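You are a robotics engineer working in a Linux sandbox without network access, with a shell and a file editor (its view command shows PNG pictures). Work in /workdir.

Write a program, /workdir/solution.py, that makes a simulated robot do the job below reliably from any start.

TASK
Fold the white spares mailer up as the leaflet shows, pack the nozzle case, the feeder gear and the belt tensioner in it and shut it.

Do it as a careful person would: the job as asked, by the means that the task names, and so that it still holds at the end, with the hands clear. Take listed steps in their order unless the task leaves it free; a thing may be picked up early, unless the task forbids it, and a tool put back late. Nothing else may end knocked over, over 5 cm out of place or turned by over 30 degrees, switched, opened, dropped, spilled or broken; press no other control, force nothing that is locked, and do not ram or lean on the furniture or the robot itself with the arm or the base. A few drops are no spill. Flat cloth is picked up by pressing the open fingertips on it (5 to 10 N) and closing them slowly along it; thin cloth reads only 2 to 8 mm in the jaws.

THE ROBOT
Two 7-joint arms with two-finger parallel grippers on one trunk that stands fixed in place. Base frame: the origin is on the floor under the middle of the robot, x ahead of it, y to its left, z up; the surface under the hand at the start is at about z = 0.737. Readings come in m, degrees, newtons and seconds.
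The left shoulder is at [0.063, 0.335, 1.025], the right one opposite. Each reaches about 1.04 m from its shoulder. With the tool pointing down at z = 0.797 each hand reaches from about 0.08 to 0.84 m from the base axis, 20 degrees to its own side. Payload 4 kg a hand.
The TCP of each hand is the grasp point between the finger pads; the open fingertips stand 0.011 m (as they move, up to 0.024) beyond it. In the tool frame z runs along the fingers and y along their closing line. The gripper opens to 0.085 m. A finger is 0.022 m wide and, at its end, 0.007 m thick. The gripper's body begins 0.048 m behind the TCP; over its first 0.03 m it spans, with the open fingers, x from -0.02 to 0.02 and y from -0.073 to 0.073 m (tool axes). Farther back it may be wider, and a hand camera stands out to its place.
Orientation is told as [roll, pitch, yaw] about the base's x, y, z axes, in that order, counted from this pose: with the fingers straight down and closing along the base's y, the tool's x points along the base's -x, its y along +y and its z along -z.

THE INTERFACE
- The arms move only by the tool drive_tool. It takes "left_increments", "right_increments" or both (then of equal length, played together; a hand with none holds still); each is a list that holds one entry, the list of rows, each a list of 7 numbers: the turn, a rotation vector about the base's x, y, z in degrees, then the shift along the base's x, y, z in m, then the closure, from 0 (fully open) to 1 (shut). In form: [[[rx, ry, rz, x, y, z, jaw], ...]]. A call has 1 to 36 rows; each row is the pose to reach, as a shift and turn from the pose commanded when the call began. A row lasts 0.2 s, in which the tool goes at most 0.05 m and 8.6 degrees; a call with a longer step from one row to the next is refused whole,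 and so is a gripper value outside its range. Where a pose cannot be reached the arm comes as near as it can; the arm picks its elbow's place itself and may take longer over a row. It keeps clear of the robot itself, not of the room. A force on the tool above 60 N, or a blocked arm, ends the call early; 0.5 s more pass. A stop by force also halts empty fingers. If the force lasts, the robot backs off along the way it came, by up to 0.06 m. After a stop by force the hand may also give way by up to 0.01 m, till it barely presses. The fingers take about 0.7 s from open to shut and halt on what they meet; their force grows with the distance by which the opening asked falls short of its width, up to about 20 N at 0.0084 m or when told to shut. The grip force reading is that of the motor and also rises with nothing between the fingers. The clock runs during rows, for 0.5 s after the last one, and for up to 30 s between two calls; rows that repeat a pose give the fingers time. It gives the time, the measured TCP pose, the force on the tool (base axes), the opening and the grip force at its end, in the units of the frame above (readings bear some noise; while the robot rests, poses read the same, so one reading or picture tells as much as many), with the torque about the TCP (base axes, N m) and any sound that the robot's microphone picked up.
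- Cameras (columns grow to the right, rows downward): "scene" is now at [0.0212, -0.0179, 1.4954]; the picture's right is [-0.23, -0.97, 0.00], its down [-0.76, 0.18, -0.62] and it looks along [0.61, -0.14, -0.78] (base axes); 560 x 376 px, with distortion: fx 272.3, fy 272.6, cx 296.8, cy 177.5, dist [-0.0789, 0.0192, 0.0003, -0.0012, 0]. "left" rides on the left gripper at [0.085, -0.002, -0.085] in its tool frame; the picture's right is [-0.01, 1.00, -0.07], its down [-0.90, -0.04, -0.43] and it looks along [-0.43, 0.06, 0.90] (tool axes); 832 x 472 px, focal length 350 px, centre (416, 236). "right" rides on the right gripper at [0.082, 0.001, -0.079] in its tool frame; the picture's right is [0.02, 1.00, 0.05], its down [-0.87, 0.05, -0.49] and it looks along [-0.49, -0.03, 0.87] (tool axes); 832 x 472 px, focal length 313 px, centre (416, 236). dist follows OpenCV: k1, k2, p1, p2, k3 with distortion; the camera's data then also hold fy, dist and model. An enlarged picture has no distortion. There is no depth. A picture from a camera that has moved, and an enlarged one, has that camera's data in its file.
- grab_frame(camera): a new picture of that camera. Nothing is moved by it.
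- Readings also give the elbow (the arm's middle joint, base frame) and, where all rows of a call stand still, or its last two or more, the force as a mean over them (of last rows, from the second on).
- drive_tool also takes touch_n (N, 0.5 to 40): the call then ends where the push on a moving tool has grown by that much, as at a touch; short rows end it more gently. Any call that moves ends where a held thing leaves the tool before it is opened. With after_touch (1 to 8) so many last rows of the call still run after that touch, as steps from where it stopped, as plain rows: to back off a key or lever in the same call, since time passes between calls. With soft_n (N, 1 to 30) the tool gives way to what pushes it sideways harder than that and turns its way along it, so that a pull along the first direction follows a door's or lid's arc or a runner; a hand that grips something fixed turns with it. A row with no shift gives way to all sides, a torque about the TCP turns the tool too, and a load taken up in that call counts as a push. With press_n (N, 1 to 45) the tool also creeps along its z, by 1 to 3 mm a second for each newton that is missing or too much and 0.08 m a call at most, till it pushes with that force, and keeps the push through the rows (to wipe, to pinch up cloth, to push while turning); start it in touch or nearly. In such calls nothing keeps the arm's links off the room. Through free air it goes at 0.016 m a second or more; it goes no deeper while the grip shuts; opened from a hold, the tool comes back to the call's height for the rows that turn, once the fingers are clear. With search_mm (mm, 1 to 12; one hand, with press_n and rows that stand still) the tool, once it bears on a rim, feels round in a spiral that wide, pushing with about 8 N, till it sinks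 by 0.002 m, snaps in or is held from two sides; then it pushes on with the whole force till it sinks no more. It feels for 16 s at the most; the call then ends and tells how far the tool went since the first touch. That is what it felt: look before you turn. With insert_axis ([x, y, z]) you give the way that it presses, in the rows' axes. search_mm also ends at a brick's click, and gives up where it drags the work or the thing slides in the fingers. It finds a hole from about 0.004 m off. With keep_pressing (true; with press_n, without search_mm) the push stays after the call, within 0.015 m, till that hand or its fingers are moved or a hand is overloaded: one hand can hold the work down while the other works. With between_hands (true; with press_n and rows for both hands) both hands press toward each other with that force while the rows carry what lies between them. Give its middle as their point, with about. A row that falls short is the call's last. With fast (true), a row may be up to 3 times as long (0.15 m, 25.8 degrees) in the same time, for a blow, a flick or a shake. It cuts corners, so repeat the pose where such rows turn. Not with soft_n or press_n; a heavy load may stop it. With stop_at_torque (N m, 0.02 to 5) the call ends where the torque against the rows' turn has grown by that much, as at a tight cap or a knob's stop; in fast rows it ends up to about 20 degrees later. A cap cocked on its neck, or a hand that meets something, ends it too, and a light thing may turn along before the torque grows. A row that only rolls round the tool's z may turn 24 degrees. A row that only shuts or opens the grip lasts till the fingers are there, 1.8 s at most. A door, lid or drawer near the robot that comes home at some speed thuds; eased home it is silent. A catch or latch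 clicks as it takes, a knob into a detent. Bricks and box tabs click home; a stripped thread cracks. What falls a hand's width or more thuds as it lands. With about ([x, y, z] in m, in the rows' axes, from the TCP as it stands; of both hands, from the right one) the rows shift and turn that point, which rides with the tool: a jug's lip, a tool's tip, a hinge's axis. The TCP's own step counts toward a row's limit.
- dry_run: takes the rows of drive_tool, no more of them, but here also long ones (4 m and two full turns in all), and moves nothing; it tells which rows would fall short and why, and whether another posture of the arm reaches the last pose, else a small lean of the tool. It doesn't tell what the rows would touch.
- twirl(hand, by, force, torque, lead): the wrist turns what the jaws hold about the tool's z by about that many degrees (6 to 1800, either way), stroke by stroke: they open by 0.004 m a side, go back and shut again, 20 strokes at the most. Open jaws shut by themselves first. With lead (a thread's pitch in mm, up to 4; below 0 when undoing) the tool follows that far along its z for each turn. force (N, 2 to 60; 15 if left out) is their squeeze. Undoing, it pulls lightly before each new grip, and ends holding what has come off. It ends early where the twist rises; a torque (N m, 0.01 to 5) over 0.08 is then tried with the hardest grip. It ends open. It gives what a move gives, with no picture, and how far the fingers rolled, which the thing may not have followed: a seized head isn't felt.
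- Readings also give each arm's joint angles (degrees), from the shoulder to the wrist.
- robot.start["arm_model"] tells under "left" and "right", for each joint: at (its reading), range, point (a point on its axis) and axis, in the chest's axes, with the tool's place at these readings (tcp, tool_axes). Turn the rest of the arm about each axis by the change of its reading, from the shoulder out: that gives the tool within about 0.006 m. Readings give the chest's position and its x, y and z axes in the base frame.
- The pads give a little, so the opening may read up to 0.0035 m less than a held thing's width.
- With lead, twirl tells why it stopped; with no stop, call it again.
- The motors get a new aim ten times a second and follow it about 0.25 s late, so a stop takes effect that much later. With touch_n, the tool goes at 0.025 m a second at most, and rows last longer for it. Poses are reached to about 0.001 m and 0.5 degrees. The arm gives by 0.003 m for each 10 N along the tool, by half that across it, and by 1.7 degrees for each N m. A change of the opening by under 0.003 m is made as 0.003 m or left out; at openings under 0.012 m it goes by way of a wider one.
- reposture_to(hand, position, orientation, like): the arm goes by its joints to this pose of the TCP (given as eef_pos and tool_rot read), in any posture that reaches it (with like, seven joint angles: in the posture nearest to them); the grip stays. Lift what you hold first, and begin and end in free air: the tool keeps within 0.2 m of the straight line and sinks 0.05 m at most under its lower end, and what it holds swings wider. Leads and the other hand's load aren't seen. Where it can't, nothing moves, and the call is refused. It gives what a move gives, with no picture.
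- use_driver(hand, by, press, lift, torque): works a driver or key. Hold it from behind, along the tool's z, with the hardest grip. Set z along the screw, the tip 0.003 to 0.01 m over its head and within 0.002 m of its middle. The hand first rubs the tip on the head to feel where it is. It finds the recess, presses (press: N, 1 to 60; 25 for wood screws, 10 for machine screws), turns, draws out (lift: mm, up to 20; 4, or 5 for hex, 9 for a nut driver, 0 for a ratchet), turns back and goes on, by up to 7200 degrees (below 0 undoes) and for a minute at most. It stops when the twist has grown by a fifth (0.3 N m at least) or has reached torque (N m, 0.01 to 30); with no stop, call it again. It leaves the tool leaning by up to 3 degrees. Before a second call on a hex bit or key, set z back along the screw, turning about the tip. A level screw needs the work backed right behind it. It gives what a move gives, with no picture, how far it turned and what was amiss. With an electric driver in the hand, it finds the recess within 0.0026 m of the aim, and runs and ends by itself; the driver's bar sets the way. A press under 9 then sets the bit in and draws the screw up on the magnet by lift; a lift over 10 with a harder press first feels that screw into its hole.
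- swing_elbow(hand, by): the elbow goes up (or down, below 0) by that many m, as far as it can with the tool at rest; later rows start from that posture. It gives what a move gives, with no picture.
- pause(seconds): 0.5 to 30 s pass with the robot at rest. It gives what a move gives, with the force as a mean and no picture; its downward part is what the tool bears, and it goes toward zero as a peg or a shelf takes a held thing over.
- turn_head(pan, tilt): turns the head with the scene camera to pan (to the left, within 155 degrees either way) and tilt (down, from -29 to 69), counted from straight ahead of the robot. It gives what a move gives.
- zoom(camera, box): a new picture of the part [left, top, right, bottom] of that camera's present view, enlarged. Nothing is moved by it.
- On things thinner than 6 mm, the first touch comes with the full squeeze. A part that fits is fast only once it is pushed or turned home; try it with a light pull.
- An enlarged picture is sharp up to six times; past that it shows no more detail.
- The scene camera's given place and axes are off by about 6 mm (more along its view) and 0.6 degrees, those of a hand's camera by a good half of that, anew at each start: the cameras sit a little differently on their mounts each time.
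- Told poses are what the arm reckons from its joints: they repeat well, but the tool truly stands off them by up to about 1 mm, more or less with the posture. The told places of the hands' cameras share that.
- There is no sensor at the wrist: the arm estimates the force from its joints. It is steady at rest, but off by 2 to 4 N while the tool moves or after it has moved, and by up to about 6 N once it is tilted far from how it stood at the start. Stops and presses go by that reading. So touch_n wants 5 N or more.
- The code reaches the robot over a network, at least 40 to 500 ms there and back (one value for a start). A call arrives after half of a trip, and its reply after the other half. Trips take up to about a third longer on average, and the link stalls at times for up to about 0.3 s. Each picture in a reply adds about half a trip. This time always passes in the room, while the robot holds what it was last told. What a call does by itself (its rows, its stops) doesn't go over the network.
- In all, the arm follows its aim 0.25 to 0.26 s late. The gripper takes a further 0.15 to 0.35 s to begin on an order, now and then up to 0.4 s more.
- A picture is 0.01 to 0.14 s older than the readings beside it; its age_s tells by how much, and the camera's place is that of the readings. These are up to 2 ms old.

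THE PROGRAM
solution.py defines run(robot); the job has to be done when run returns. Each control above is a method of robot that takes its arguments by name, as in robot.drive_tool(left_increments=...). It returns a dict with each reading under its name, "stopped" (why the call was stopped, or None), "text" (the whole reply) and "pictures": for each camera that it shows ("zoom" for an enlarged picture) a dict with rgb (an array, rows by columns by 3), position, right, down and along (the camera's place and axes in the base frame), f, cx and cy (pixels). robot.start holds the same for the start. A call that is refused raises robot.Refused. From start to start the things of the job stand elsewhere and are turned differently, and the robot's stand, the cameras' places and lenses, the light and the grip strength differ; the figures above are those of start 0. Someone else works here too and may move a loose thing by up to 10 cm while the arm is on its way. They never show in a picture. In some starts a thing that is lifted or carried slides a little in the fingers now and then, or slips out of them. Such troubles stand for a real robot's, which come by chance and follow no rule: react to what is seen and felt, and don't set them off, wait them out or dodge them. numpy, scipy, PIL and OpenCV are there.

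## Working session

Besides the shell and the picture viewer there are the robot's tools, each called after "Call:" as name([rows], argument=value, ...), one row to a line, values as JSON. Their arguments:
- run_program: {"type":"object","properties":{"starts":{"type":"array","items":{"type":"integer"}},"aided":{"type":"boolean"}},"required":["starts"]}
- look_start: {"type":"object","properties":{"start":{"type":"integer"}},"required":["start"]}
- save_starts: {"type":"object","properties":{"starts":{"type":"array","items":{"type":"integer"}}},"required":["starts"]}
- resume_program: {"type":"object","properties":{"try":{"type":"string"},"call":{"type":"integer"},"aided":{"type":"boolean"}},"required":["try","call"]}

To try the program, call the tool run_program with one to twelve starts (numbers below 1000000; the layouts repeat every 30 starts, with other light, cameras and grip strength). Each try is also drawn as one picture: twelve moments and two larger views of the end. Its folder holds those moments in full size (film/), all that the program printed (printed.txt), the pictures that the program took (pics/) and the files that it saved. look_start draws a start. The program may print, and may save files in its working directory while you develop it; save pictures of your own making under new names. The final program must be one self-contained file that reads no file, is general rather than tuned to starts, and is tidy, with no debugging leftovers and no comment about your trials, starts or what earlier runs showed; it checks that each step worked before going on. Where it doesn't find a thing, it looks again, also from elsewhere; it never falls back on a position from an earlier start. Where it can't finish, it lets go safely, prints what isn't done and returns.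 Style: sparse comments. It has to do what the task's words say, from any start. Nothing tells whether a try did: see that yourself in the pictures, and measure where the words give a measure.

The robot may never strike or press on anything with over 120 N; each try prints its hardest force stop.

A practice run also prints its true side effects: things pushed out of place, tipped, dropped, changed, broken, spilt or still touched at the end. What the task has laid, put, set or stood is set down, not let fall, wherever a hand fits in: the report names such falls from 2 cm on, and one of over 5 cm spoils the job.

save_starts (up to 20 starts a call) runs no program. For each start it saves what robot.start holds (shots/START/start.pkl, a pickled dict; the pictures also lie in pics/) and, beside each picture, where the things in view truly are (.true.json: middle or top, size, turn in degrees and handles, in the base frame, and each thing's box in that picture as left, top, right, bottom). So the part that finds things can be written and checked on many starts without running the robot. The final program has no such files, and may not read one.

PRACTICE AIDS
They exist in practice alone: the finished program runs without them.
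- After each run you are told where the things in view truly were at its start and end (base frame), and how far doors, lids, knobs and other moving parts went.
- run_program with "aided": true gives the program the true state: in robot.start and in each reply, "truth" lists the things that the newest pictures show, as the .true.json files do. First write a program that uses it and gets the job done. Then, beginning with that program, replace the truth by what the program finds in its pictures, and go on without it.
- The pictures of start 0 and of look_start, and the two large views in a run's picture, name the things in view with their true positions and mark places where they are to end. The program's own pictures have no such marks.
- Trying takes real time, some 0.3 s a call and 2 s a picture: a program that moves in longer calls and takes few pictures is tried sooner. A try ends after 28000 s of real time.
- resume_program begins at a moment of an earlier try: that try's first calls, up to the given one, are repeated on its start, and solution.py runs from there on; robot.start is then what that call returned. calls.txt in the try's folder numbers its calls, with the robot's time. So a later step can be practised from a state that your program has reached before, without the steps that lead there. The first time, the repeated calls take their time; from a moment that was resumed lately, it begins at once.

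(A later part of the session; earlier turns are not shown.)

```bash
cd /workdir && cat dev/b.py dev/wrap.py
```

```text
#!/usr/bin/env python3
"""b.py [final] [truth] [last=N] [from=RUN:STEP]"""
import sys,glob,base64,pickle,re
a=dict((x.split('=')+[1])[:2] for x in sys.argv[1:])
s=''.join(open(f).read() for f in sorted(glob.glob('/workdir/src/*.py')))
if 'final' not in a:
    ck=None
    if 'from' in a:
        r,i=a['from'].split(':'); d=glob.glob('/workdir/runs/%03d_*'%int(r))[0]; f=glob.glob(d+'/**/ck%02d.pkl'%int(i),recursive=True)[0]; c=pickle.load(open(f,'rb')); ck=base64.b64encode(pickle.dumps(c)).decode()
        L=open(d+'/calls.txt').read().strip().split('\n'); print(d.split('/')[-1],'t',c['t'])
        for l in L:
            m=re.search(r'(\d+\.\d+)',l)
            if m and abs(float(m.group(1))-c['t'])<2.5: print(l[:90])
    s+=open('/workdir/dev/wrap.py').read()+'CKPT=%r\nUSE_TRUTH=%r\nLAST=%d\n'%(ck,'truth' in a,int(a.get('last',99)))
open('/workdir/solution.py','w').write(s); compile(s,'s','exec')


# ================================================================ dev wrapper
import pickle, base64, traceback, time
np.set_printoptions(suppress=True, linewidth=200, precision=1)
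TN = {'front wall': 'front wall', 'back wall': 'back wall', 'lid': 'lid', 'tuck flap': 'tuck'}
for _s in ('left', 'right'):
    for _a, _b in (('front ear',) * 2, ('back ear',) * 2, ('outer wall', 'outer'), ('wall top', 'top'), ('inner wall', 'inner'), ('lid wing', 'wing')):
        TN[_s + ' ' + _a] = _s + ' ' + _b
def ab(n): return ''.join(w[0] for w in n.split())
class Spy:
    def __init__(s, robot):
        s.r = robot; s.Refused = robot.Refused; s.start = dict(robot.start); s.T = {}; s.seen = []; s.n = 0; s.t = 0; s.log = open('trace.txt', 'w'); s.job = None; s.fmax = 0
        s.note(robot.start)
    def note(s, r):
        s.t = r.get('time_s', s.t)
        if r.get('truth') is None: return
        s.seen = [t['name'].replace('white spares mailer', '').strip() for t in r['truth']]
        for n, t in zip(s.seen, r['truth']): s.T[n] = dict(t, at=s.t)
    def __getattr__(s, name):
        def call(**kw):
            r = getattr(s.r, name)(**kw); s.note(r)
            if name in ('zoom', 'grab_frame'): s.n += 1; return r
            H = s.job.hands; keep = H.now; H.now = {**keep, **r}; o = 't%.0f %s' % (s.t, name[:5]); f = lambda v: ','.join('%.0f' % x for x in v)
            fr = [x for x in traceback.extract_stack() if x.name not in ('call', 'move', 'go', 'wait', 'both', 'press', 'park', 'note')][-1]; o += ' %s:%d' % (fr.name, fr.lineno)
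            for h in NAME:
                F = np.array(r[NAME[h] + '_contact_force']) @ H.frame.axes; s.fmax = max(s.fmax, np.linalg.norm(F))
                if NAME[h] + '_increments' in kw or kw.get('hand') == NAME[h] or np.linalg.norm(F) > 9:
                    o += ' %s %s w%.0f F%s J%s' % (NAME[h][0].upper(), f(H.pose(h, H.measured(h))[:3]), H.width(h), f(F), f(H.joints(h)[3:]))
            H.now = keep
            if '' in s.T:
                m = s.T['']; o += ' | %s y%.0f t%d ' % (f(H.frame.from_base(np.array(m['centre']) * 1000)), wrap(m['yaw'] + 90 - H.frame.turn), m['tilt'])
                old = s.__dict__.setdefault('old', {})
                for n in sorted(s.seen):
                    if n in TN and abs(s.T[n]['now'] - old.get(n, 0)) > 1.4: old[n] = s.T[n]['now']; o += ' %s=%.0f' % (ab(TN[n]), old[n])
            if r.get('heard'): o += ' HEARD ' + str(r['heard'])
            if r.get('stopped'): o += ' STOP ' + r['stopped'][:70]
            if 'out of reach' in r['text']: o += ' ' + str([x for x in r['text'].split('\n') if 'out of reach' in x])[:300]
            print(o, file=s.log, flush=True)
            return r
        return call
def run(robot):
    spy = Spy(robot); ck = pickle.loads(base64.b64decode(CKPT)) if CKPT else None
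    if ck: spy.start = {**ck['start'], **spy.start}
    job = spy.job = Job(spy); E = job.eyes; H = job.hands; st = E.state; recs = []; views = []
    start = {k: spy.start[k] for k in ('arm_model', 'chest axes', 'chest position')}
    init = View.__init__
    def vinit(v, camera, picture, bodies, state):
        init(v, camera, picture, bodies, state); v.n = spy.n - 1; views.append(dict(n=v.n, camera=camera, bodies=bodies, state=dict(state), T=dict(spy.T), t=spy.t))
    View.__init__ = vinit
    def truth():
        if '' not in spy.T: return None
        m = spy.T['']; t = dict(x=m['centre'][0] * 1000, y=m['centre'][1] * 1000, turn=wrap(m['yaw'] + 90))
        t.update({TN[n]: spy.T[n]['now'] for n in TN if n in spy.T and spy.T[n]['at'] > spy.t - 6}); return t
    def report(tag, V, ok):
        t = truth(); o = '%s t%.0f #%d %s %d/%d' % (tag, spy.t, len(recs) - 1, 'ok' if ok else 'BAD', *agreement(st, V))
        if t:
            o += ' err %.1f,%.1f,%.1f' % (st['x'] - t['x'], st['y'] - t['y'], wrap(st['turn'] - t['turn']))
            o += ''.join(' %s=%.0f(%.0f)' % (ab(n), st[n], t[n]) for n in PANELS if n in t and (abs(st[n] - t[n]) > 3 or n in recs[-1]['doubtful']))
            if USE_TRUTH: st.update({k: v for k, v in t.items() if abs(st[k] - v) > (2 if k in PANELS else 1.3)})
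        else: o += ' at %.0f,%.0f,%.1f' % (st['x'], st['y'], st['turn']) + ''.join(' %s=%.0f' % (ab(n), st[n]) for n in recs[-1]['doubtful'])
        print(o, file=spy.log, flush=True); return ok or bool(t and USE_TRUTH)
    follow, cal, spare = E.follow, E.calibrate, E.spare
    def f2(V, doubtful):
        recs.append(dict(kind='follow', views=[v.n for v in V], doubtful=doubtful, before=dict(st), truth=truth(), t=spy.t)); return report('  look', V, follow(V, doubtful))
    def c2(V):
        recs.append(dict(kind='cal', views=[v.n for v in V], doubtful=(), before=dict(st), truth=truth(), t=spy.t)); ok = cal(V); report('  cal', V, ok)
        print('  z %.1f' % st['z'], spy.T.get('', {}).get('foot_top_z'), ok and 'edge %.0f %.1f' % (edge_at(E.edge, 0), E.edge.turn), file=spy.log); return ok
    def s2(name, v):
        s = spare(name, v); o = '  spare %s %s#%d ' % (name, v.camera, v.n)
        if s: o += '%s %.0f %.0fx%.0f' % (s.origin[:2], s.turn, s.length, s.width)
        if s and name in spy.T: t = spy.T[name]; o += ' err %s %.0f' % ((s.origin - np.array(t['centre']) * 1000)[:2], wrap(2 * (s.turn - 90 - t['yaw'])) / 2)
        print(o, file=spy.log, flush=True); return s
    E.follow, E.calibrate, E.spare = f2, c2, s2
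    first = 0
    if ck:
        first = ck['step']; st.update(ck['state']); E.whites = ck['whites']; E.edge = ck['edge'] and Frame(*ck['edge']); H.frame = Frame(*ck['frame']); H.aim, H.gap = ck['aim'], ck['gap']
        job.holder = ck['holder']; job.spares = {n: Spare(*v) for n, v in ck['spares'].items()}; E.view('scene')
    steps = job.steps()
    def wrapped(i, name, step):
        def f():
            fr = lambda f: f and (*map(float, f.origin), float(f.turn))
            pickle.dump(dict(step=i, t=H.now['time_s'], start=start, state=st, whites=E.whites, edge=fr(E.edge), frame=fr(H.frame), aim=H.aim, gap=H.gap, holder=job.holder,
                             spares={n: (s.origin, s.turn, s.length, s.width) for n, s in job.spares.items()}), open('ck%02d.pkl' % i, 'ab'))
            print('== %d %s' % (i, name), file=spy.log, flush=True)
            try: step()
            except Exception as e: print('!! ' + repr(e)[:300], file=spy.log, flush=True); print('step', i, 't%.0f' % spy.t, repr(e)[:120]); raise
        return name, f
    job.steps = lambda: [wrapped(i, *s) for i, s in enumerate(steps) if first <= i <= LAST]
    try: work(job)
    except Exception: print(traceback.format_exc()[-700:])
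    pickle.dump(dict(recs=recs, views=views), open('looks.pkl', 'wb')); View.__init__ = init
    print('t%.0f Fmax %.0f' % (spy.t, spy.fmax))
```

```bash
cd /workdir && cat dev/steps.py; sed -n 1,200p dev/base1.py | head -100; ls runs | tail -12
```

```text
def setup(b,x):
    b.post(R,[200,60,150,0,0,90]); b.post(L,[200,60,150,0,0,90])
    b.move({h:[[146,66,40,0,-5,90,0],dict(z=8)] for h in(R,L)})
    b.move({R:[dict(z=0)],L:[dict(z=0)]},speed=3)
    shift(b,(R,L),x-.003,0,-90); b.say('moved',R); print(b.O)
    b.move({R:[dict(z=60),[150,-130,60,0,-30,90]],L:[dict(z=60),[35,15,40,0,8,90,85]]})
def front(b):
    b.eye(L); b.locate()
    b.go(L,dict(z=10),dict(z=-9),speed=10)
    def P(a,r=57):
        c,s=cs(a); return [55,-51.5-r*c-5*s,1.5+r*s-4*c,0,-np.interp(a,[90,180],[48,25]),90,0]
    b.go(R,[55,-140,30,0,-48,90],dict(z=-22),dict(y=-108))
    b.go(R,*[P(a) for a in np.linspace(0,150,20)]); b.wait(6); b.say('fw',R)
    b.go(R,*[P(a) for a in np.linspace(150,60,8)],[230,-60,60,30,-20,150]); b.say('back',R)
def TK(a,r=192):
    c,s=cs(a); k=lambda *v:np.interp(a,[10,30,60,95,118],v)
    return [k(56,56,55,54,52),51.5+r*c+k(20,20,22,19,17)*s,1.5+r*s-k(22,24,22,16,12)*c,k(67,69,72,68,55),k(-22,-18,-5,10,16),k(160,160,165,180,180),0]
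def LOW(a,r=80):
    c,s=cs(a); k=lambda *v:np.interp(a,[118,147],v)
    return touch([k(30,20),51.5+r*c,1.5+r*s],[0,s,-c],(k(40,35),k(17,0),180))
def back(b):
    b.go(L,z=110); grip_front(b,L,35); v=b.at(L); park(b,R,165)
    b.go(R,[220,160,120,60,-20,160],[170,215,32,67,-22,160])
    b.go(L,dict(z=104,lx=20),speed=15); b.say('lift',L)
    b.go(R,TK(14)); b.say('in',R); b.go(L,dict(z=36,lx=9),speed=15); b.say('down',L); b.go(L,w=50); b.go(L,z=110); b.say('free',L)
    b.go(L,[15,-30,110,0,-17,270,85],[15,4,30]); b.go(L,z=-8,speed=8); b.say('hold',L); b.locate(); b.eye(L)
    a0=14
    for a in(30,50,75,95):
        b.go(R,TK((a+a0)/2),TK(a),speed=20); b.say('bw%d'%a,R); a0=a
    b.wait(2); b.go(R,TK(75),TK(55),TK(38),dict(x=130,y=200)); b.say('off',R); b.locate()
    b.go(L,dict(z=110,y=-30),[175,-10,110,20,0,90,70],[175,0,80,22,0,0,70],[160,0,20]); b.go(L,z=-7,speed=8); b.say('hold2',L); b.locate()
    b.go(R,TK(40),*[TK(a) for a in np.linspace(50,118,7)],speed=25); b.say('118',R)
    b.go(R,LOW(119,180),LOW(120),speed=20); b.say('low',R)
    for a in(130,140,150): b.go(R,LOW(a),speed=6); b.eye(L); b.say('bw%d'%a,R)
    b.wait(5); b.snap()
    b.go(R,LOW(135),LOW(120),LOW(119,180),speed=20); b.say('',R)
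    b.go(R,*[TK(a) for a in np.linspace(118,65,6)],dict(x=190)); b.go(L,z=30); b.say('',R)
    b.go(L,[175,-10,110,10,0,0,50]); b.wait(5); b.say('',R)
FING=np.array([(x,y*s,z) for x in(-11,11) for s in(-1,1) for y,z in((5,0),(12.5,-7),(12.5,-22))],float)
def touch(p,n,o): n=np.array(n,float); return [*(np.array(p)+n*(1.5+(-(FING@att(*o).T)@n).max())),*o,0]
def grip_front(b,h,x=52):
    b.go(h,[x+10,-57,110,8,0,0,50]); b.eye(h); b.locate()
    b.go(h,dict(x=x,y=-55,z=35)); b.go(h,dict(w=0,y=-51.5)); b.locate(); b.go(h,z=34); b.say('pinch',h)
def front_ear(b,h):
    def P(e):
        c,s=cs(e); return touch([90+33*c,-51.5+33*s,28],[s,-c,0],(np.interp(e,[90,155],[25,10]),-6,270))
    b.go(h,[150,-85,110,25,-6,270,0],P(-15)); b.go(h,*[P(e) for e in np.linspace(0,158,14)]); b.wait(5); b.say('fe',h)
    b.go(h,P(130),P(100),P(70),dict(x=150,z=60)); b.say(' ',h)
def back_ear(b,h):
    def P(e):
        c,s=cs(e); k=lambda *v:np.interp(e,[0,45,90,120,155],v)
        return touch([90+33*c,k(52,52,54,56,57)+-33*s,k(22,22,24,24,22)],[s,c,0],(k(48,52,45,30,10),k(0,-10,-15,-17,-20),270))
    b.go(h,[175,0,40,48,0,270,0],[175,78,25],P(-15))
    for a,c in((0,45),(60,90),(105,120),(135,160)): b.go(h,*[P(e) for e in np.linspace(a,c,4)])
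    b.wait(5); b.go(h,P(140),P(120),P(100),P(80),P(65),dict(x=170,z=60)); b.say(' ',h)
def side(b,h):
    o=-h; v=b.at(o)
    def F(x,z,l,w=0): c,s=cs(l); return [x+w/2*c,-8,z-w/2*s,l,-3,270,w]
    b.go(h,F(265,60,45),F(265,8,45)); b.go(o,dict(z=v[2]+14,lx=v[3]+9,x=v[0]+5),speed=6,turn=3); b.say('roll',h)
    b.go(h,F(222,8,45)); b.go(o,v,speed=6,turn=3); b.say('on',h); b.locate()
    def A(a): c,s=cs(a); r=np.interp(a,[10,60],[129,120]); return F(93+r*c+10*s,max(8,1.5+r*s-12*c),np.interp(a,[30,90],[45,30]))
    for a in(30,60,90): b.go(h,A(a-20),A(a-10),A(a),speed=12)
    def C(f,l,w=0,d=46,k=2):
        c,s=cs(f); c2,s2=cs(f/2); return F(93-7*s2-d*s+k*c,70.5+7*c2+d*c+k*s,l,w)
    b.go(h,C(15,25,k=9)); b.go(h,C(15,25,75,k=9),speed=6); b.say('open',h)
    for f,k in((50,6),(75,5),(100,3)): b.go(h,C(f-12,22,75,k=k),C(f,20,75,k=k),speed=8)
    b.go(h,*[C(f,l,w) for f,l,w in((105,14,56),(120,9,50),(135,5,42),(150,2,34),(165,0,23))],speed=3); b.say('roll',h)
    b.go(h,[86.5,8,20,0,-22,270,18],speed=3,turn=4); b.say('lean',h)
    for z in(16,13,11): b.go(h,z=z); b.say('z%d'%z,h)
    b.go(h,x=89,w=12); b.say('w12',h); b.go(h,x=89.5,w=0); b.say('squeeze',h)
    for z in(9,7,5): b.go(h,z=z); b.say('z%d'%z,h)
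    b.go(h,w=30); b.say('open',h); b.go(h,z=3); b.say('z3',h); b.go(h,z=100,y=-20); b.say('up',h)
def let_go(b,h,cam=270): b.go(h,w=50); b.go(h,z=110); park(b,h,cam)
def tray(b):
    park(b,R,270); grip_front(b,L); back_ear(b,R); front_ear(b,R); park(b,R,0); let_go(b,L)
    grip_front(b,R); back_ear(b,L); front_ear(b,L); side(b,L); park(b,L,0); let_go(b,R)
    grip_front(b,L); side(b,R); let_go(b,L,90); park(b,R,90); b.snap(.2); b.say('tray',R)
def nudge(b,h):
    def P(a): c,s=cs(a); return touch([60,51.5+195*c,1.5+195*s],[0,s,-c],(60,16,270))
    b.go(h,[190,0,120,40,0,270,0],[190,135,180,60,16],P(66)); b.go(h,P(80),P(92),P(100),speed=15); b.eye(h); b.say('nudge',h); b.wait(1); b.go(h,P(85),P(74),speed=15); b.go(h,dict(x=190),[200,0,120,40,0,270,0]); b.say('',h)
def nudge(b,h):
    b.go(h,[190,0,120,40,0,250,0],[190,*TK(62)[1:]],TK(62)); b.go(h,TK(80),TK(92),TK(106),speed=15); b.eye(h); b.say('nudge',h); b.wait(1); b.go(h,TK(90),TK(76),speed=15); b.go(h,dict(x=190),[200,0,120,40,0,250,0]); b.say('',h)
def pick(b,name):
    t=b.T[name]; h=R if t['centre'][1]<0 else L; p=b.L(t['centre']); best=None
    for k in(0,180):
        cam=(t['yaw']-b.T['']['yaw']+k) if name!='feeder gear' else 90+k
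        for lean in(10,20,30,-10,-20,-30):
            c,s=cs(cam); v=mirror([p[0],p[1],3+11*abs(np.sin(np.radians(lean))),lean*c,lean*s,cam,t['size'][1]*1000],h); v[5]=(v[5]+56)%360-56
            q,e=b.arm[h].ik(*b.world(h,v)); cost=abs(lean-10)+(e>1e-3)*1e3+(abs(q[6])>165)*500+(q[3]<25)*500
            if best is None or cost<best[0]: best=(cost,v,lean)
    cost,v,lean=best; print(name,cost,np.round(v)); w=v[6]
    b.go(h,[*v[:2],150,*v[3:6],w+25],dict(z=30)); b.go(h,z=v[2],speed=10); b.go(h,w=w-10); b.wait(.5); b.go(h,z=150); b.say('got',h)
    return h,lean,w,v[2]
def pack(b):
    for name,x,x2 in(('nozzle case',-15,-25),('belt tensioner',20,36),('feeder gear',5,None)):
        h,lean,w,z=pick(b,name)
        b.go(h,[250,-20,150,0,-lean,270],[x*h,8,110],dict(z=z+25)); b.go(h,z=z+3.5,speed=6); b.go(h,w=w+7); b.go(h,z=45); b.say('put',h)
        if x2:
            b.go(h,[h*(x-np.sign(x)*(w/2+16)),8,45,0,-10,270,0],dict(z=10)); b.go(h,x=h*(x2-np.sign(x)*5),speed=10); b.go(h,x=0,z=50)
        b.go(h,z=110,y=0); b.eye(h); print(np.round(b.L(b.T[name]['centre'])),b.T[name]['yaw']); park(b,h,135)
def tuck(b,h):
    def P(e,w=0): c,s=cs(e-4); return [52,63-40*s,168.6+40*c,90,0,e-4,w]
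    b.go(h,[160,68,208,90,0,-4,60],dict(x=52)); b.go(h,P(0)); b.wait(.5); b.say('pinch',h)
    b.go(h,*[P(e) for e in np.linspace(8,112,14)]); b.say('tuck',h); b.snap(.2,110); b.go(h,P(95),P(80),P(62)); b.go(h,w=40); b.go(h,x=160); b.say('',h)
def wing(b,h,w=15):
    def P(e,w=70): c,s=cs(e); return [82.3+42*c+4*s,50-42*s+8*c+w/2,118,70,0,180,w]
    b.go(h,[200,60,160,70,0,180,70],[170,130,118],dict(x=124)); b.go(h,*[P(e) for e in(0,15,30,45)],speed=12); b.say('w45',h); b.go(h,*[P(e) for e in(60,75,90)],speed=12); b.say('w90',h)
    b.go(h,dict(x=72,y=35,w=52),dict(x=50,y=36,w=44),speed=4); b.say('in',h); b.go(h,dict(y=57.5-w/2,w=w),speed=2); b.wait(5); b.say('hem',h); b.snap(.2,110)
    b.go(h,dict(y=36,w=44),speed=4); b.go(h,dict(x=75,w=52),dict(x=150),speed=10); b.say('out',h)
def tent(l,e,lean,v=50):
    c,s=cs(l); C=np.array([51.5-98.5*s,70.5+98.5*c]); c2,s2=cs(l+e); F=C+v*np.array([-s2,c2])+1.5*np.array([c2,s2])
    c3,s3=cs(lean); d=np.array([c3,-s3]); n=np.array([c,s]); w=((C-F)@n+1.5)/(d@n); return F+d*w/2,w
def close(b,h):
    def P(l,e,v=50,more=0):
        lean=np.interp(l,[25,55,66],[0,-14,-28]); m,w=tent(l,e,lean,v); return [0,m[0]+more/2,m[1],0,lean,0,w+more]
    b.go(h,[150,-60,240,10,-10,0,70],[0,45,245,10,-5]); b.go(h,P(-3,30,more=35)); b.go(h,P(0,50,more=30),P(2,70,more=20),P(3,90,more=10),P(4,110),speed=6); b.say('tent',h); b.snap(.2,110)
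    for l,e,v in((12,110,50),(20,110,50),(30,111,50),(40,113,50),(48,114,50),(54,114,48),(60,112,42),(66,110,34)): b.go(h,P(l,e,v),speed=4); b.say('l%d'%l,h); l in(30,54) and b.snap(.2,110)
    b.go(h,dict(z=b.at(h)[2]+60,w=85),speed=10); b.say('free',h); b.snap(.2,110)
def on_lid(l,u,out): c,s=cs(l); return np.array([50.3-u*s+out*c,70.5+u*c+out*s])
def close(b,h):
    def P(l,e,v=43,more=0):
        c,s=cs(l+e); F=on_lid(l,98.5,0)+v*np.array([-s,c])-1.5*np.array([c,s]); B=on_lid(l,np.interp(l,[0,60],[84,53]),-1.5); d=B-F
        return [0,*(F+B)/2,0,-np.degrees(np.arctan2(d[1],d[0])),0,np.hypot(*d)]
    def T(e,w): c,s=cs(e); F=on_lid(0,98.5,0)+43*np.array([-s,c])+np.array([10*max(c,0),2*s]); return [0,F[0]+w/2,F[1],0,0,0,w]
    b.go(-h,[130,-10,110,20,0,0,56],[98,-4,85]); b.go(-h,z=66,speed=4); b.say('hold',-h)
    b.go(h,[150,-60,240,10,-10,0,70],[0,70,245,10,-5]); b.go(h,T(25,70)); b.go(h,T(45,70),T(65,70),T(85,64),P(5,106),speed=6); b.say('tent',h)
    for l,e in((12,104),(20,104),(30,107),(40,112),(48,115),(54,115),(61,114)): b.go(h,P(l,e),speed=4); b.say('l%d'%l,h); l in(54,) and b.snap(.2,110)
    def B(l,u,lean,w): c,s=cs(lean); return [0,*(on_lid(l,u,-1.5)-w/2*np.array([c,-s])),0,lean,0,w]
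    b.go(h,B(62,53,-8,75),speed=3,turn=2); b.say('open',h); b.snap(.2,110)
    for l in(70,78,84,88,92): b.go(h,B(l,53,0,75),speed=3); b.say('l%d'%l,h)
    b.wait(3); b.go(-h,dict(z=100),dict(x=200)); b.go(h,z=130,speed=8); b.say('free',h); b.snap(.2,110)
    b.go(h,[0,-33,125,0,0,0,0]); b.go(h,z=72,speed=6)
    for z in(70,67,64,61): b.go(h,z=z); b.say('z%d'%z,h)
    b.wait(10); b.go(h,z=130,speed=8); b.say('free',h); park(b,h,90); b.snap(.2,110); b.say('',h); b.wait(30); b.say('',h)
def tipz(w): return 24-56.89+np.sqrt(57.15**2-(w/2-5.48)**2)
def att(lx,ly,cam):
    c=np.radians(cam); return Rot.from_rotvec(np.radians([-ly,lx,0.])).as_matrix()@frame([0,0,-1],[np.cos(c),np.sin(c),0])
def mirror(v,s):
    v=np.array(v,float)
    if s<0: v[0]*=-1; v[3]*=-1; v[5]=180-v[5]
    return v
def cs(a): return np.cos(np.radians(a)),np.sin(np.radians(a))
NAME={1:'right',-1:'left'}; R,L=1,-1
KEYS=('x','y','z','lx','ly','cam','w')
class Rig:
    def __init__(s,robot,table=None):
        s.r=robot; s.last=dict(robot.start); s.T={}; s.table=table; s.cmd={}; s.w={}; s.seen=[]
        s.note(robot.start)
        for h in(R,L):
            s.sync(h); s.w[h]=min(85,s.last[NAME[h]+'_width']*1000)
            if s.w[h]<12: s.w[h]=0
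        s.arm={h:Arm(robot.start if 'arm_model' in robot.start else MODEL,NAME[h]) for h in(R,L)}
        s.cams=robot.start.get('pictures') or {}
        if '' not in s.T or 'scene' not in s.cams: r=robot.grab_frame(camera='scene'); s.note(r); s.cams=r['pictures']
        if table is None: s.table=s.T['']['foot_top_z'][0]
        s.locate()
    def angles(s):
        old=getattr(s,'old',{}); s.old=dict(old); out=[]
        for n in sorted(s.seen):
            if 'now' in s.T[n] and abs(s.T[n]['now']-old.get(n,0))>1.4: out.append(''.join(w[0] for w in n.split())+'=%.0f'%s.T[n]['now']); s.old[n]=s.T[n]['now']
        return ' '.join(out)
    note=Bot.note; zoom_at=Bot.zoom_at; locate=Exp.locate; W=Exp.W; L=Exp.L
    def take(s,r):
        s.last.update(r); s.note(r)
        if r.get('heard'): print('   heard',r['heard'])
        bad=[x[:150] for x in r['text'].split('\n') if 'out of reach' in x or 'passed its limit' in x or 'blocked' in x]
        if bad: print(bad,r['left_joint angles'],r['right_joint angles']); s.say('abort',R); s.say('abort',L); s.snap(); raise RuntimeError
        return r
    def sync(s,h): s.cmd[h]=(np.array(s.last[NAME[h]+'_eef_pos']),rpy(s.last[NAME[h]+'_tool_rot']))
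    def world(s,h,v):
        v=mirror(v,h); Q=s.M@att(*v[3:6]); return s.W(v[:3])-Q[:,2]*tipz(v[6])/1000,Q
    def at(s,h,real=False):
        p,Q=(np.array(s.last[NAME[h]+'_eef_pos']),rpy(s.last[NAME[h]+'_tool_rot'])) if real else s.cmd[h]
        t=s.L(p+Q[:,2]*tipz(s.w[h])/1000); Q=s.M.T@Q; u=-Q[:,2]
        l=u[:2]/max(np.hypot(*u[:2]),1e-9)*np.degrees(np.arccos(np.clip(u[2],-1,1))); x=Rot.from_rotvec(np.radians([l[1],-l[0],0])).apply(Q[:,0])
        v=mirror([*t,*l,np.degrees(np.arctan2(x[1],x[0])),s.w[h]],h); v[5]=(v[5]+56)%360-56; return v
    def move(s,ways,speed=40,turn=8,**kw):
        cur={h:s.at(h) for h in ways}; rows={h:[] for h in ways}
        for i in range(len(next(iter(ways.values())))):
            k=1; tg={}
            for h in ways:
                w=ways[h][i]; t=cur[h].copy()
                if isinstance(w,dict):
                    for n,x in w.items(): t[KEYS.index(n)]=x
                else: t[:len(w)]=w
                tg[h]=t; d=t-cur[h]
                k=max(k,np.linalg.norm(d[:3])/speed,(np.hypot(*d[3:5])+abs(d[5]))/turn)
            k=int(np.ceil(k))
            for h in ways: rows[h]+=list(np.linspace(cur[h],tg[h],k+1)[1:]); cur[h]=tg[h]
        a=0
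        while a<len(rows[h]):
            args={}
            for h in ways:
                p0,Q0=s.cmd[h]; out=[]
                for v in rows[h][a:a+36]:
                    p,Q=s.world(h,v); out.append([*map(float,Rot.from_matrix(Q@Q0.T).as_rotvec(degrees=True)),*map(float,p-p0),float(np.clip(1-v[6]/85,0,1))])
                args[NAME[h]+'_increments']=[out]; s.cmd[h]=(p,Q); s.w[h]=v[6]
            r=s.take(s.r.drive_tool(**args,**kw)); n=36
            if r['stopped'] or 'press_n' in kw:
                for h in ways: s.sync(h)
            if r['stopped']:
                if 'left the tool' not in r['stopped']: break
                n=int(r['text'].split('stopped in row ')[1].split()[0])-1; print('   (left tool)')
            a+=n
        return r
    def go(s,h,*ways,**kw):
        d={k:kw.pop(k) for k in KEYS if k in kw}
        return s.move({h:list(ways)+([d] if d or not ways else [])},**kw)
    def wait(s,t): s.take(s.r.pause(seconds=t))
    def post(s,h,v):
        p,Q=s.world(h,[*v,s.w[h]]); q,e=s.arm[h].ik(p,Q)
        s.take(s.r.reposture_to(hand=NAME[h],position=list(map(float,p)),orientation=list(map(float,to_rpy(Q))),like=list(map(float,q)))); s.cmd[h]=(p,Q)
    def say(s,tag,h):
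        l=s.last; m=s.T['']; f=lambda v,n=0:','.join('%.*f'%(n,x) for x in v)
        print(tag,'t%.0f'%l['time_s'],NAME[h][0],f(s.at(h,True)[:3]),'w%.0f'%(l[NAME[h]+'_width']*1000),'F',f(s.M.T@l[NAME[h]+'_contact_force']),'|',f(s.L(m['centre'])),'y%d t%d'%(m['yaw'],m['tilt']),s.angles(),'J'+f(l[NAME[h]+'_joint angles'][2:]) if JOINTS else '')
    def snap(s,half=0.25,z=60,x=0,y=20): s.zoom_at('scene',s.W([x,y,z]),half)
    def eye(s,h): s.note(s.r.grab_frame(camera=NAME[h]))
def shift(b,hands,x,y,yaw,n=12):
    d=b.L([x,y,b.table]); a=(yaw-b.T['']['yaw']+180)%360-180; W={}
    for h in hands:
        v=mirror(b.at(h),h); W[h]=[]
        for t in np.linspace(0,1,n+1)[1:]:
            Q=rot([0,0,1],a*t); W[h].append(mirror([*(Q@v[:3]+d*t),*(Q[:2,:2]@v[3:5]),v[5]+a*t,v[6]],h))
    b.move(W); b.locate()
JOINTS=0
def park(b,h,cam,w=0,lx=15):
    v=b.at(h); b.go(h,dict(z=max(v[2],110)),[250,-40,170,lx,0,v[5] if abs(v[5]-cam)<100 else 135,w])
    q=b.last[NAME[h]+'_joint angles']
    if abs(q[2])>50 or abs(q[4])>80 or q[5]<0: print('  repost',q); b.post(h,[250,-40,170,lx,0,cam])
    else: b.go(h,cam=cam)
028_start21
029_start21
030_start21
031_start21
032_start21
033_start21
034_start21
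035_start21
036_start10
036_start2
036_start26
036_start29
```

```bash
cd /workdir && d=$(ls -d runs/036_*26*); f=$(find $d -name trace.txt); sed -n '/== 7/,$p' $f | cut -c1-200; echo; cat runs/030_*/printed.txt | cut -c1-200 | head -50
```

```text
== 7 lock the left side wall
t368 drive right_back_wall:1077 L 55,165,158 w0 F-1,-1,1 J46,-6,61,85 | 1,-1,2 y-0 t0 
t372 drive right_back_wall:1078 L 54,16,190 w0 F-1,-0,-0 J69,-2,62,82 | 1,-2,5 y1 t3  bw=93 fw=93 l=13
t374 pause right_back_wall:1079 | 1,-1,5 y1 t3 
t376 drive right_back_wall:1080 L 54,131,178 w0 F0,-1,0 J51,-5,63,85 | 1,-1,2 y-0 t0  bw=83 fw=90 l=1
t380 drive right_back_wall:1081 L 201,0,121 w0 F-1,-1,0 J85,29,56,139 | 1,-1,2 y-0 t0  bw=81
  look t380 #22 ok 177/15 err 1.4,1.0,0.2 bw=84(81) l=-3(1)
t383 drive fold_side:1088 L 265,-7,8 w0 F-1,-2,2 J87,45,55,165 | 1,-0,2 y-0 t0 
t384 drive fold_side:1089 R 56,-52,49 w3 F2,0,-0 J92,-27,41,-90 | 1,-0,22 y-0 t9  fw=87 ro=6
t385 drive fold_side:1090 L 222,-8,8 w0 F-1,-1,1 J89,46,50,160 | 1,-0,22 y-0 t9 
t386 drive fold_side:1091 R 51,-51,34 w3 F0,0,-1 J88,-21,45,-100 | 1,-0,2 y-0 t0  fw=90 li=5 lo=9 lt=5 ro=1
t391 drive fold_side:1092 L 103,-8,122 w0 F-1,-3,0 J90,43,51,136 | 1,-0,2 y-0 t0  li=7 lo=82 lt=7
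t392 drive fold_side:1093 L 89,-8,125 w0 F-1,-1,0 J87,44,53,131 | 1,-0,2 y-0 t0  lo=90
t394 drive fold_side:1094 L 123,-9,109 w75 F-0,-1,-0 J90,45,51,133 | 1,-0,2 y-0 t0 
t397 drive fold_side:1095 L 77,-8,57 w76 F0,-1,2 J88,51,48,126 | 1,-0,2 y-0 t0  li=25 lt=69
t402 drive fold_side:1096 L 83,-8,28 w23 F0,-2,3 J79,54,62,118 | 1,-0,2 y-0 t0  li=94
t404 drive fold_side:1098 L 86,8,20 w18 F0,-3,2 J99,77,42,88 | 1,-0,2 y-0 t0  li=102
t406 drive fold_side:1101 L 89,8,12 w12 F2,-3,0 J99,79,41,87 | 0,-0,2 y-0 t0  li=109
t408 drive fold_side:1102 L 90,8,12 w9 F1,-2,0 J99,79,41,87 | 1,-0,2 y-0 t0  li=111
t409 drive fold_side:1103 L 89,8,12 w9 F1,-4,7 J100,79,41,86 | 1,-0,2 y-0 t0 
t410 drive fold_side:1106 L 89,9,11 w18 F-2,-5,9 J100,79,40,86 | 1,-0,2 y-0 t0  li=109
t412 drive fold_side:1101 L 89,8,12 w12 F0,-2,0 J100,79,40,87 | 1,-0,2 y-0 t0 
t413 drive fold_side:1102 L 89,8,13 w9 F0,-2,0 J100,79,41,87 | 1,-0,2 y-0 t0  li=110
t415 drive fold_side:1103 L 89,9,12 w9 F-1,-6,12 J100,80,40,86 | 1,1,2 y-0 t0 
t417 drive fold_side:1106 L 88,8,10 w18 F-2,-4,11 J99,79,40,87 | 2,1,2 y-0 t0  li=107 lt=72
t419 drive fold_side:1101 L 89,8,12 w12 F-0,-2,1 J99,79,42,87 | 1,-0,2 y-0 t0  li=109 lt=70
t420 drive fold_side:1102 L 90,8,12 w9 F1,-2,1 J99,79,41,87 | 1,-0,2 y-0 t0 
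t422 drive fold_side:1103 L 89,9,12 w9 F-0,-4,16 J100,80,41,86 | 2,1,2 y-0 t0 
t424 drive fold_side:1106 L 88,9,10 w18 F-1,-5,15 J99,80,41,86 | 2,1,2 y-0 t0  li=104 lt=75
t426 drive fold_side:1107 L 87,8,11 w30 F-3,-7,14 J99,80,41,86 | 2,1,2 y-0 t0  li=102 lt=77
t426 drive fold_side:1108 L 87,8,11 w30 F-2,-6,13 J99,80,41,86 | 2,1,2 y-0 t0 
t428 drive fold_side:1109 L 88,-20,100 w30 F-0,-0,1 J101,67,47,95 | 1,-0,2 y-0 t0  li=104 lt=75
t429 pause view:569 | 1,-0,2 y-0 t0 
  look t429 #23 ok 158/17 err 1.8,-0.3,0.6 lo=90(90) lt=102(75) li=90(104)
!! Trouble("the left side wall hasn't locked")
t431 drive give_up:1213 R 50,-52,34 w30 F0,2,-0 J88,-21,45,-100 | -0,0,2 y-1 t0 
t435 drive give_up:1214 R 50,-52,260 w30 F0,-1,-2 J70,-15,77,-108 | -0,0,2 y-1 t0 
t436 drive give_up:1213 L 90,-19,100 w30 F0,-1,1 J101,67,47,95 | -0,0,2 y-1 t0 
t439 drive give_up:1214 L 89,-19,261 w30 F1,-2,2 J87,50,65,115 | -0,0,2 y-1 t0 

 t292 l 89,-19,111 w0 F 1,0,1 | 0,0,2 y-90 t0 bw=82 fw=90 lbe=89 lfe=90 liw=99 low=90 lwt=80 rbe=88 rfe=89 
pinch t316 l 52,-52,36 w3 F 2,-0,2 | 0,0,2 y-90 t0  
roll t319 r 265,-8,8 w0 F 2,1,0 | -0,-1,22 y-90 t9  
on t321 r 222,-9,8 w0 F 4,0,-1 | 0,1,2 y-90 t0 riw=5 row=10 rwt=6 
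open t329 r 123,-8,109 w75 F 1,-1,-0 | -0,-1,2 y-90 t0 rbe=90 row=90 
roll t338 r 84,-7,29 w23 F -1,-1,4 | -0,-1,1 y-90 t0 riw=74 rwt=88 
lean t340 r 84,6,25 w21 F -2,-10,9 | -1,2,1 y-89 t0 riw=82 rwt=85 
z16 t340 r 84,7,23 w22 F -1,-10,12 | -1,2,1 y-89 t0  
z13 t341 r 84,7,22 w22 F -2,-8,15 | -1,2,1 y-89 t0  
z11 t342 r 84,8,21 w22 F -2,-7,15 | -1,2,1 y-89 t0 riw=84 rwt=83 
w12 t343 r 86,8,20 w16 F -4,-6,14 | -1,2,1 y-89 t0 riw=99 rwt=74 
squeeze t345 r 89,8,19 w10 F -0,-8,13 | -1,3,2 y-89 t0 riw=108 rwt=72 
z9 t346 r 89,9,18 w10 F 1,-8,15 | -1,3,2 y-89 t0 riw=104 rwt=76 
   heard click
z7 t347 r 89,9,17 w10 F 1,-8,17 | -1,3,2 y-89 t0 riw=100 rwt=80 
z5 t348 r 89,9,17 w10 F 1,-10,20 | -1,3,2 y-89 t0  
open t350 r 88,8,10 w30 F -2,-7,9 | -1,1,2 y-89 t0 riw=92 rwt=88 
z3 t350 r 88,8,10 w30 F -2,-7,11 | -1,1,2 y-89 t0  
up t352 r 90,-20,100 w30 F -2,-2,0 | 1,-1,1 y-90 t0  
tray t366 r 250,-40,170 w0 F 1,-0,0 | 1,-1,1 y-90 t0  
--------------------------------------------------------------------------------------------------------------------------------------------------------------------------------------------------------
```

```bash
cd /workdir && cat runs/029_*/printed.txt | cut -c1-200 | head -50; ls runs/029_*; d=$(ls -d runs/036_*10*); f=$(find $d -name trace.txt); sed -n '/== 7/,$p' $f | cut -c1-200 | sed -n '12,32p'
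```

```text
 t241 l 150,-26,59 w0 F 1,-0,1 | 0,0,2 y-90 t0 bw=72 fw=90 lbe=88 lfe=90 rbe=88 rfe=89 
nudge t250 l 55,17,190 w0 F 2,3,0 | 0,0,4 y-89 t3 bw=93 fw=93 l=13 
 t258 l 201,0,120 w0 F 0,0,1 | 0,1,2 y-90 t0 bw=82 fw=90 l=1 
roll t261 l 266,-7,8 w0 F 1,0,0 | 0,0,21 y-90 t9 fw=87 row=7 
on t264 l 224,-8,8 w0 F -1,2,1 | 0,1,2 y-90 t0 fw=90 liw=5 low=9 lwt=5 row=1 
open t272 l 123,-7,109 w75 F 1,-0,2 | 0,0,2 y-90 t0 low=90 
roll165 t283 l 84,-7,29 w24 F 4,-0,3 | 0,0,2 y-90 t0 liw=80 lwt=82 
roll178 t284 l 87,-7,27 w17 F 5,-2,4 | -1,0,2 y-90 t0 liw=92 lwt=78 
squeeze t286 l 90,-7,27 w9 F 3,-0,4 | 0,0,2 y-90 t0 liw=110 lwt=70 
let t289 l 89,0,91 w0 F 1,-2,1 | 0,0,2 y-90 t0 liw=108 
   heard click
press t291 l 88,1,73 w0 F -0,-3,16 | 0,0,2 y-90 t0 lbe=91 liw=99 lwt=80 
up t292 l 90,-19,111 w0 F 1,0,1 | 0,0,2 y-90 t0  
--------------------------------------------------------------------------------------------------------------------------------------------------------------------------------------------------------
calls.txt
film
film.png
pics
printed.txt
solution.py
t374 drive fold_side:1092 L 103,-8,122 w0 F1,0,-2 J88,42,52,137 | 1,-1,2 y-0 t0  li=6 lo=83 lt=7
t375 drive fold_side:1093 L 90,-8,124 w0 F1,1,-1 J85,43,54,133 | 0,0,2 y-0 t1  lo=90
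t377 drive fold_side:1094 L 123,-9,109 w76 F1,0,1 J88,44,52,135 | 0,0,2 y-0 t0 
t380 drive fold_side:1095 L 77,-8,57 w76 F2,0,1 J87,50,48,127 | 0,0,2 y-0 t0  li=23 lt=70
t385 drive fold_side:1096 L 84,-8,28 w21 F1,0,2 J78,53,63,119 | -0,-1,2 y-0 t0  li=94
t387 drive fold_side:1098 L 86,8,21 w18 F2,-2,1 J98,76,42,90 | 0,0,2 y-0 t1  li=101
t389 drive fold_side:1101 L 89,7,12 w12 F1,0,1 J98,77,41,89 | -0,-1,2 y-0 t0  li=108
t391 drive fold_side:1102 L 90,8,12 w9 F-0,-1,-0 J98,77,41,89 | -0,-1,2 y-0 t0  li=111 lt=69
t392 drive fold_side:1103 L 89,8,12 w9 F-2,-4,8 J98,78,41,88 | 1,0,2 y-0 t0 
t394 drive fold_side:1106 L 88,8,11 w18 F-3,-2,9 J98,77,41,90 | 1,0,2 y-0 t0  lbe=90 li=109 lt=70
t395 drive fold_side:1101 L 89,8,12 w12 F0,-1,0 J98,78,41,89 | -0,-1,2 y-0 t1 
t396 drive fold_side:1102 L 89,8,13 w9 F-0,-0,-0 J98,78,41,89 | 1,-1,2 y-0 t1  li=110
t398 drive fold_side:1103 L 89,9,12 w9 F-2,-5,14 J99,79,41,87 | 1,0,2 y-0 t0 
t400 drive fold_side:1106 L 88,8,10 w18 F-3,-5,12 J98,78,41,89 | 2,0,2 y-0 t0  li=106 lt=73
t402 drive fold_side:1101 L 89,8,12 w12 F1,1,1 J98,78,42,90 | -0,-1,2 y-0 t1  li=109 lt=70
t403 drive fold_side:1102 L 90,8,12 w9 F1,-0,0 J98,78,42,90 | 1,-1,2 y-0 t1 
t405 drive fold_side:1103 L 89,9,12 w9 F-1,-4,14 J98,79,41,88 | 1,0,2 y-0 t0 
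t406 drive fold_side:1106 L 88,8,10 w18 F-2,-3,13 J98,78,41,88 | 2,0,2 y-0 t0  li=104 lt=75
t409 drive fold_side:1107 L 87,8,11 w30 F-2,-3,13 J98,78,41,89 | 2,0,2 y-0 t0  li=102 lt=78
t410 drive fold_side:1108 L 87,8,11 w30 F-2,-3,13 J98,78,41,89 | 2,0,2 y-0 t0 
t411 drive fold_side:1109 L 87,-20,100 w30 F-0,-1,-0 J100,66,48,97 | 1,-1,2 y-0 t1  li=104 lt=75
```

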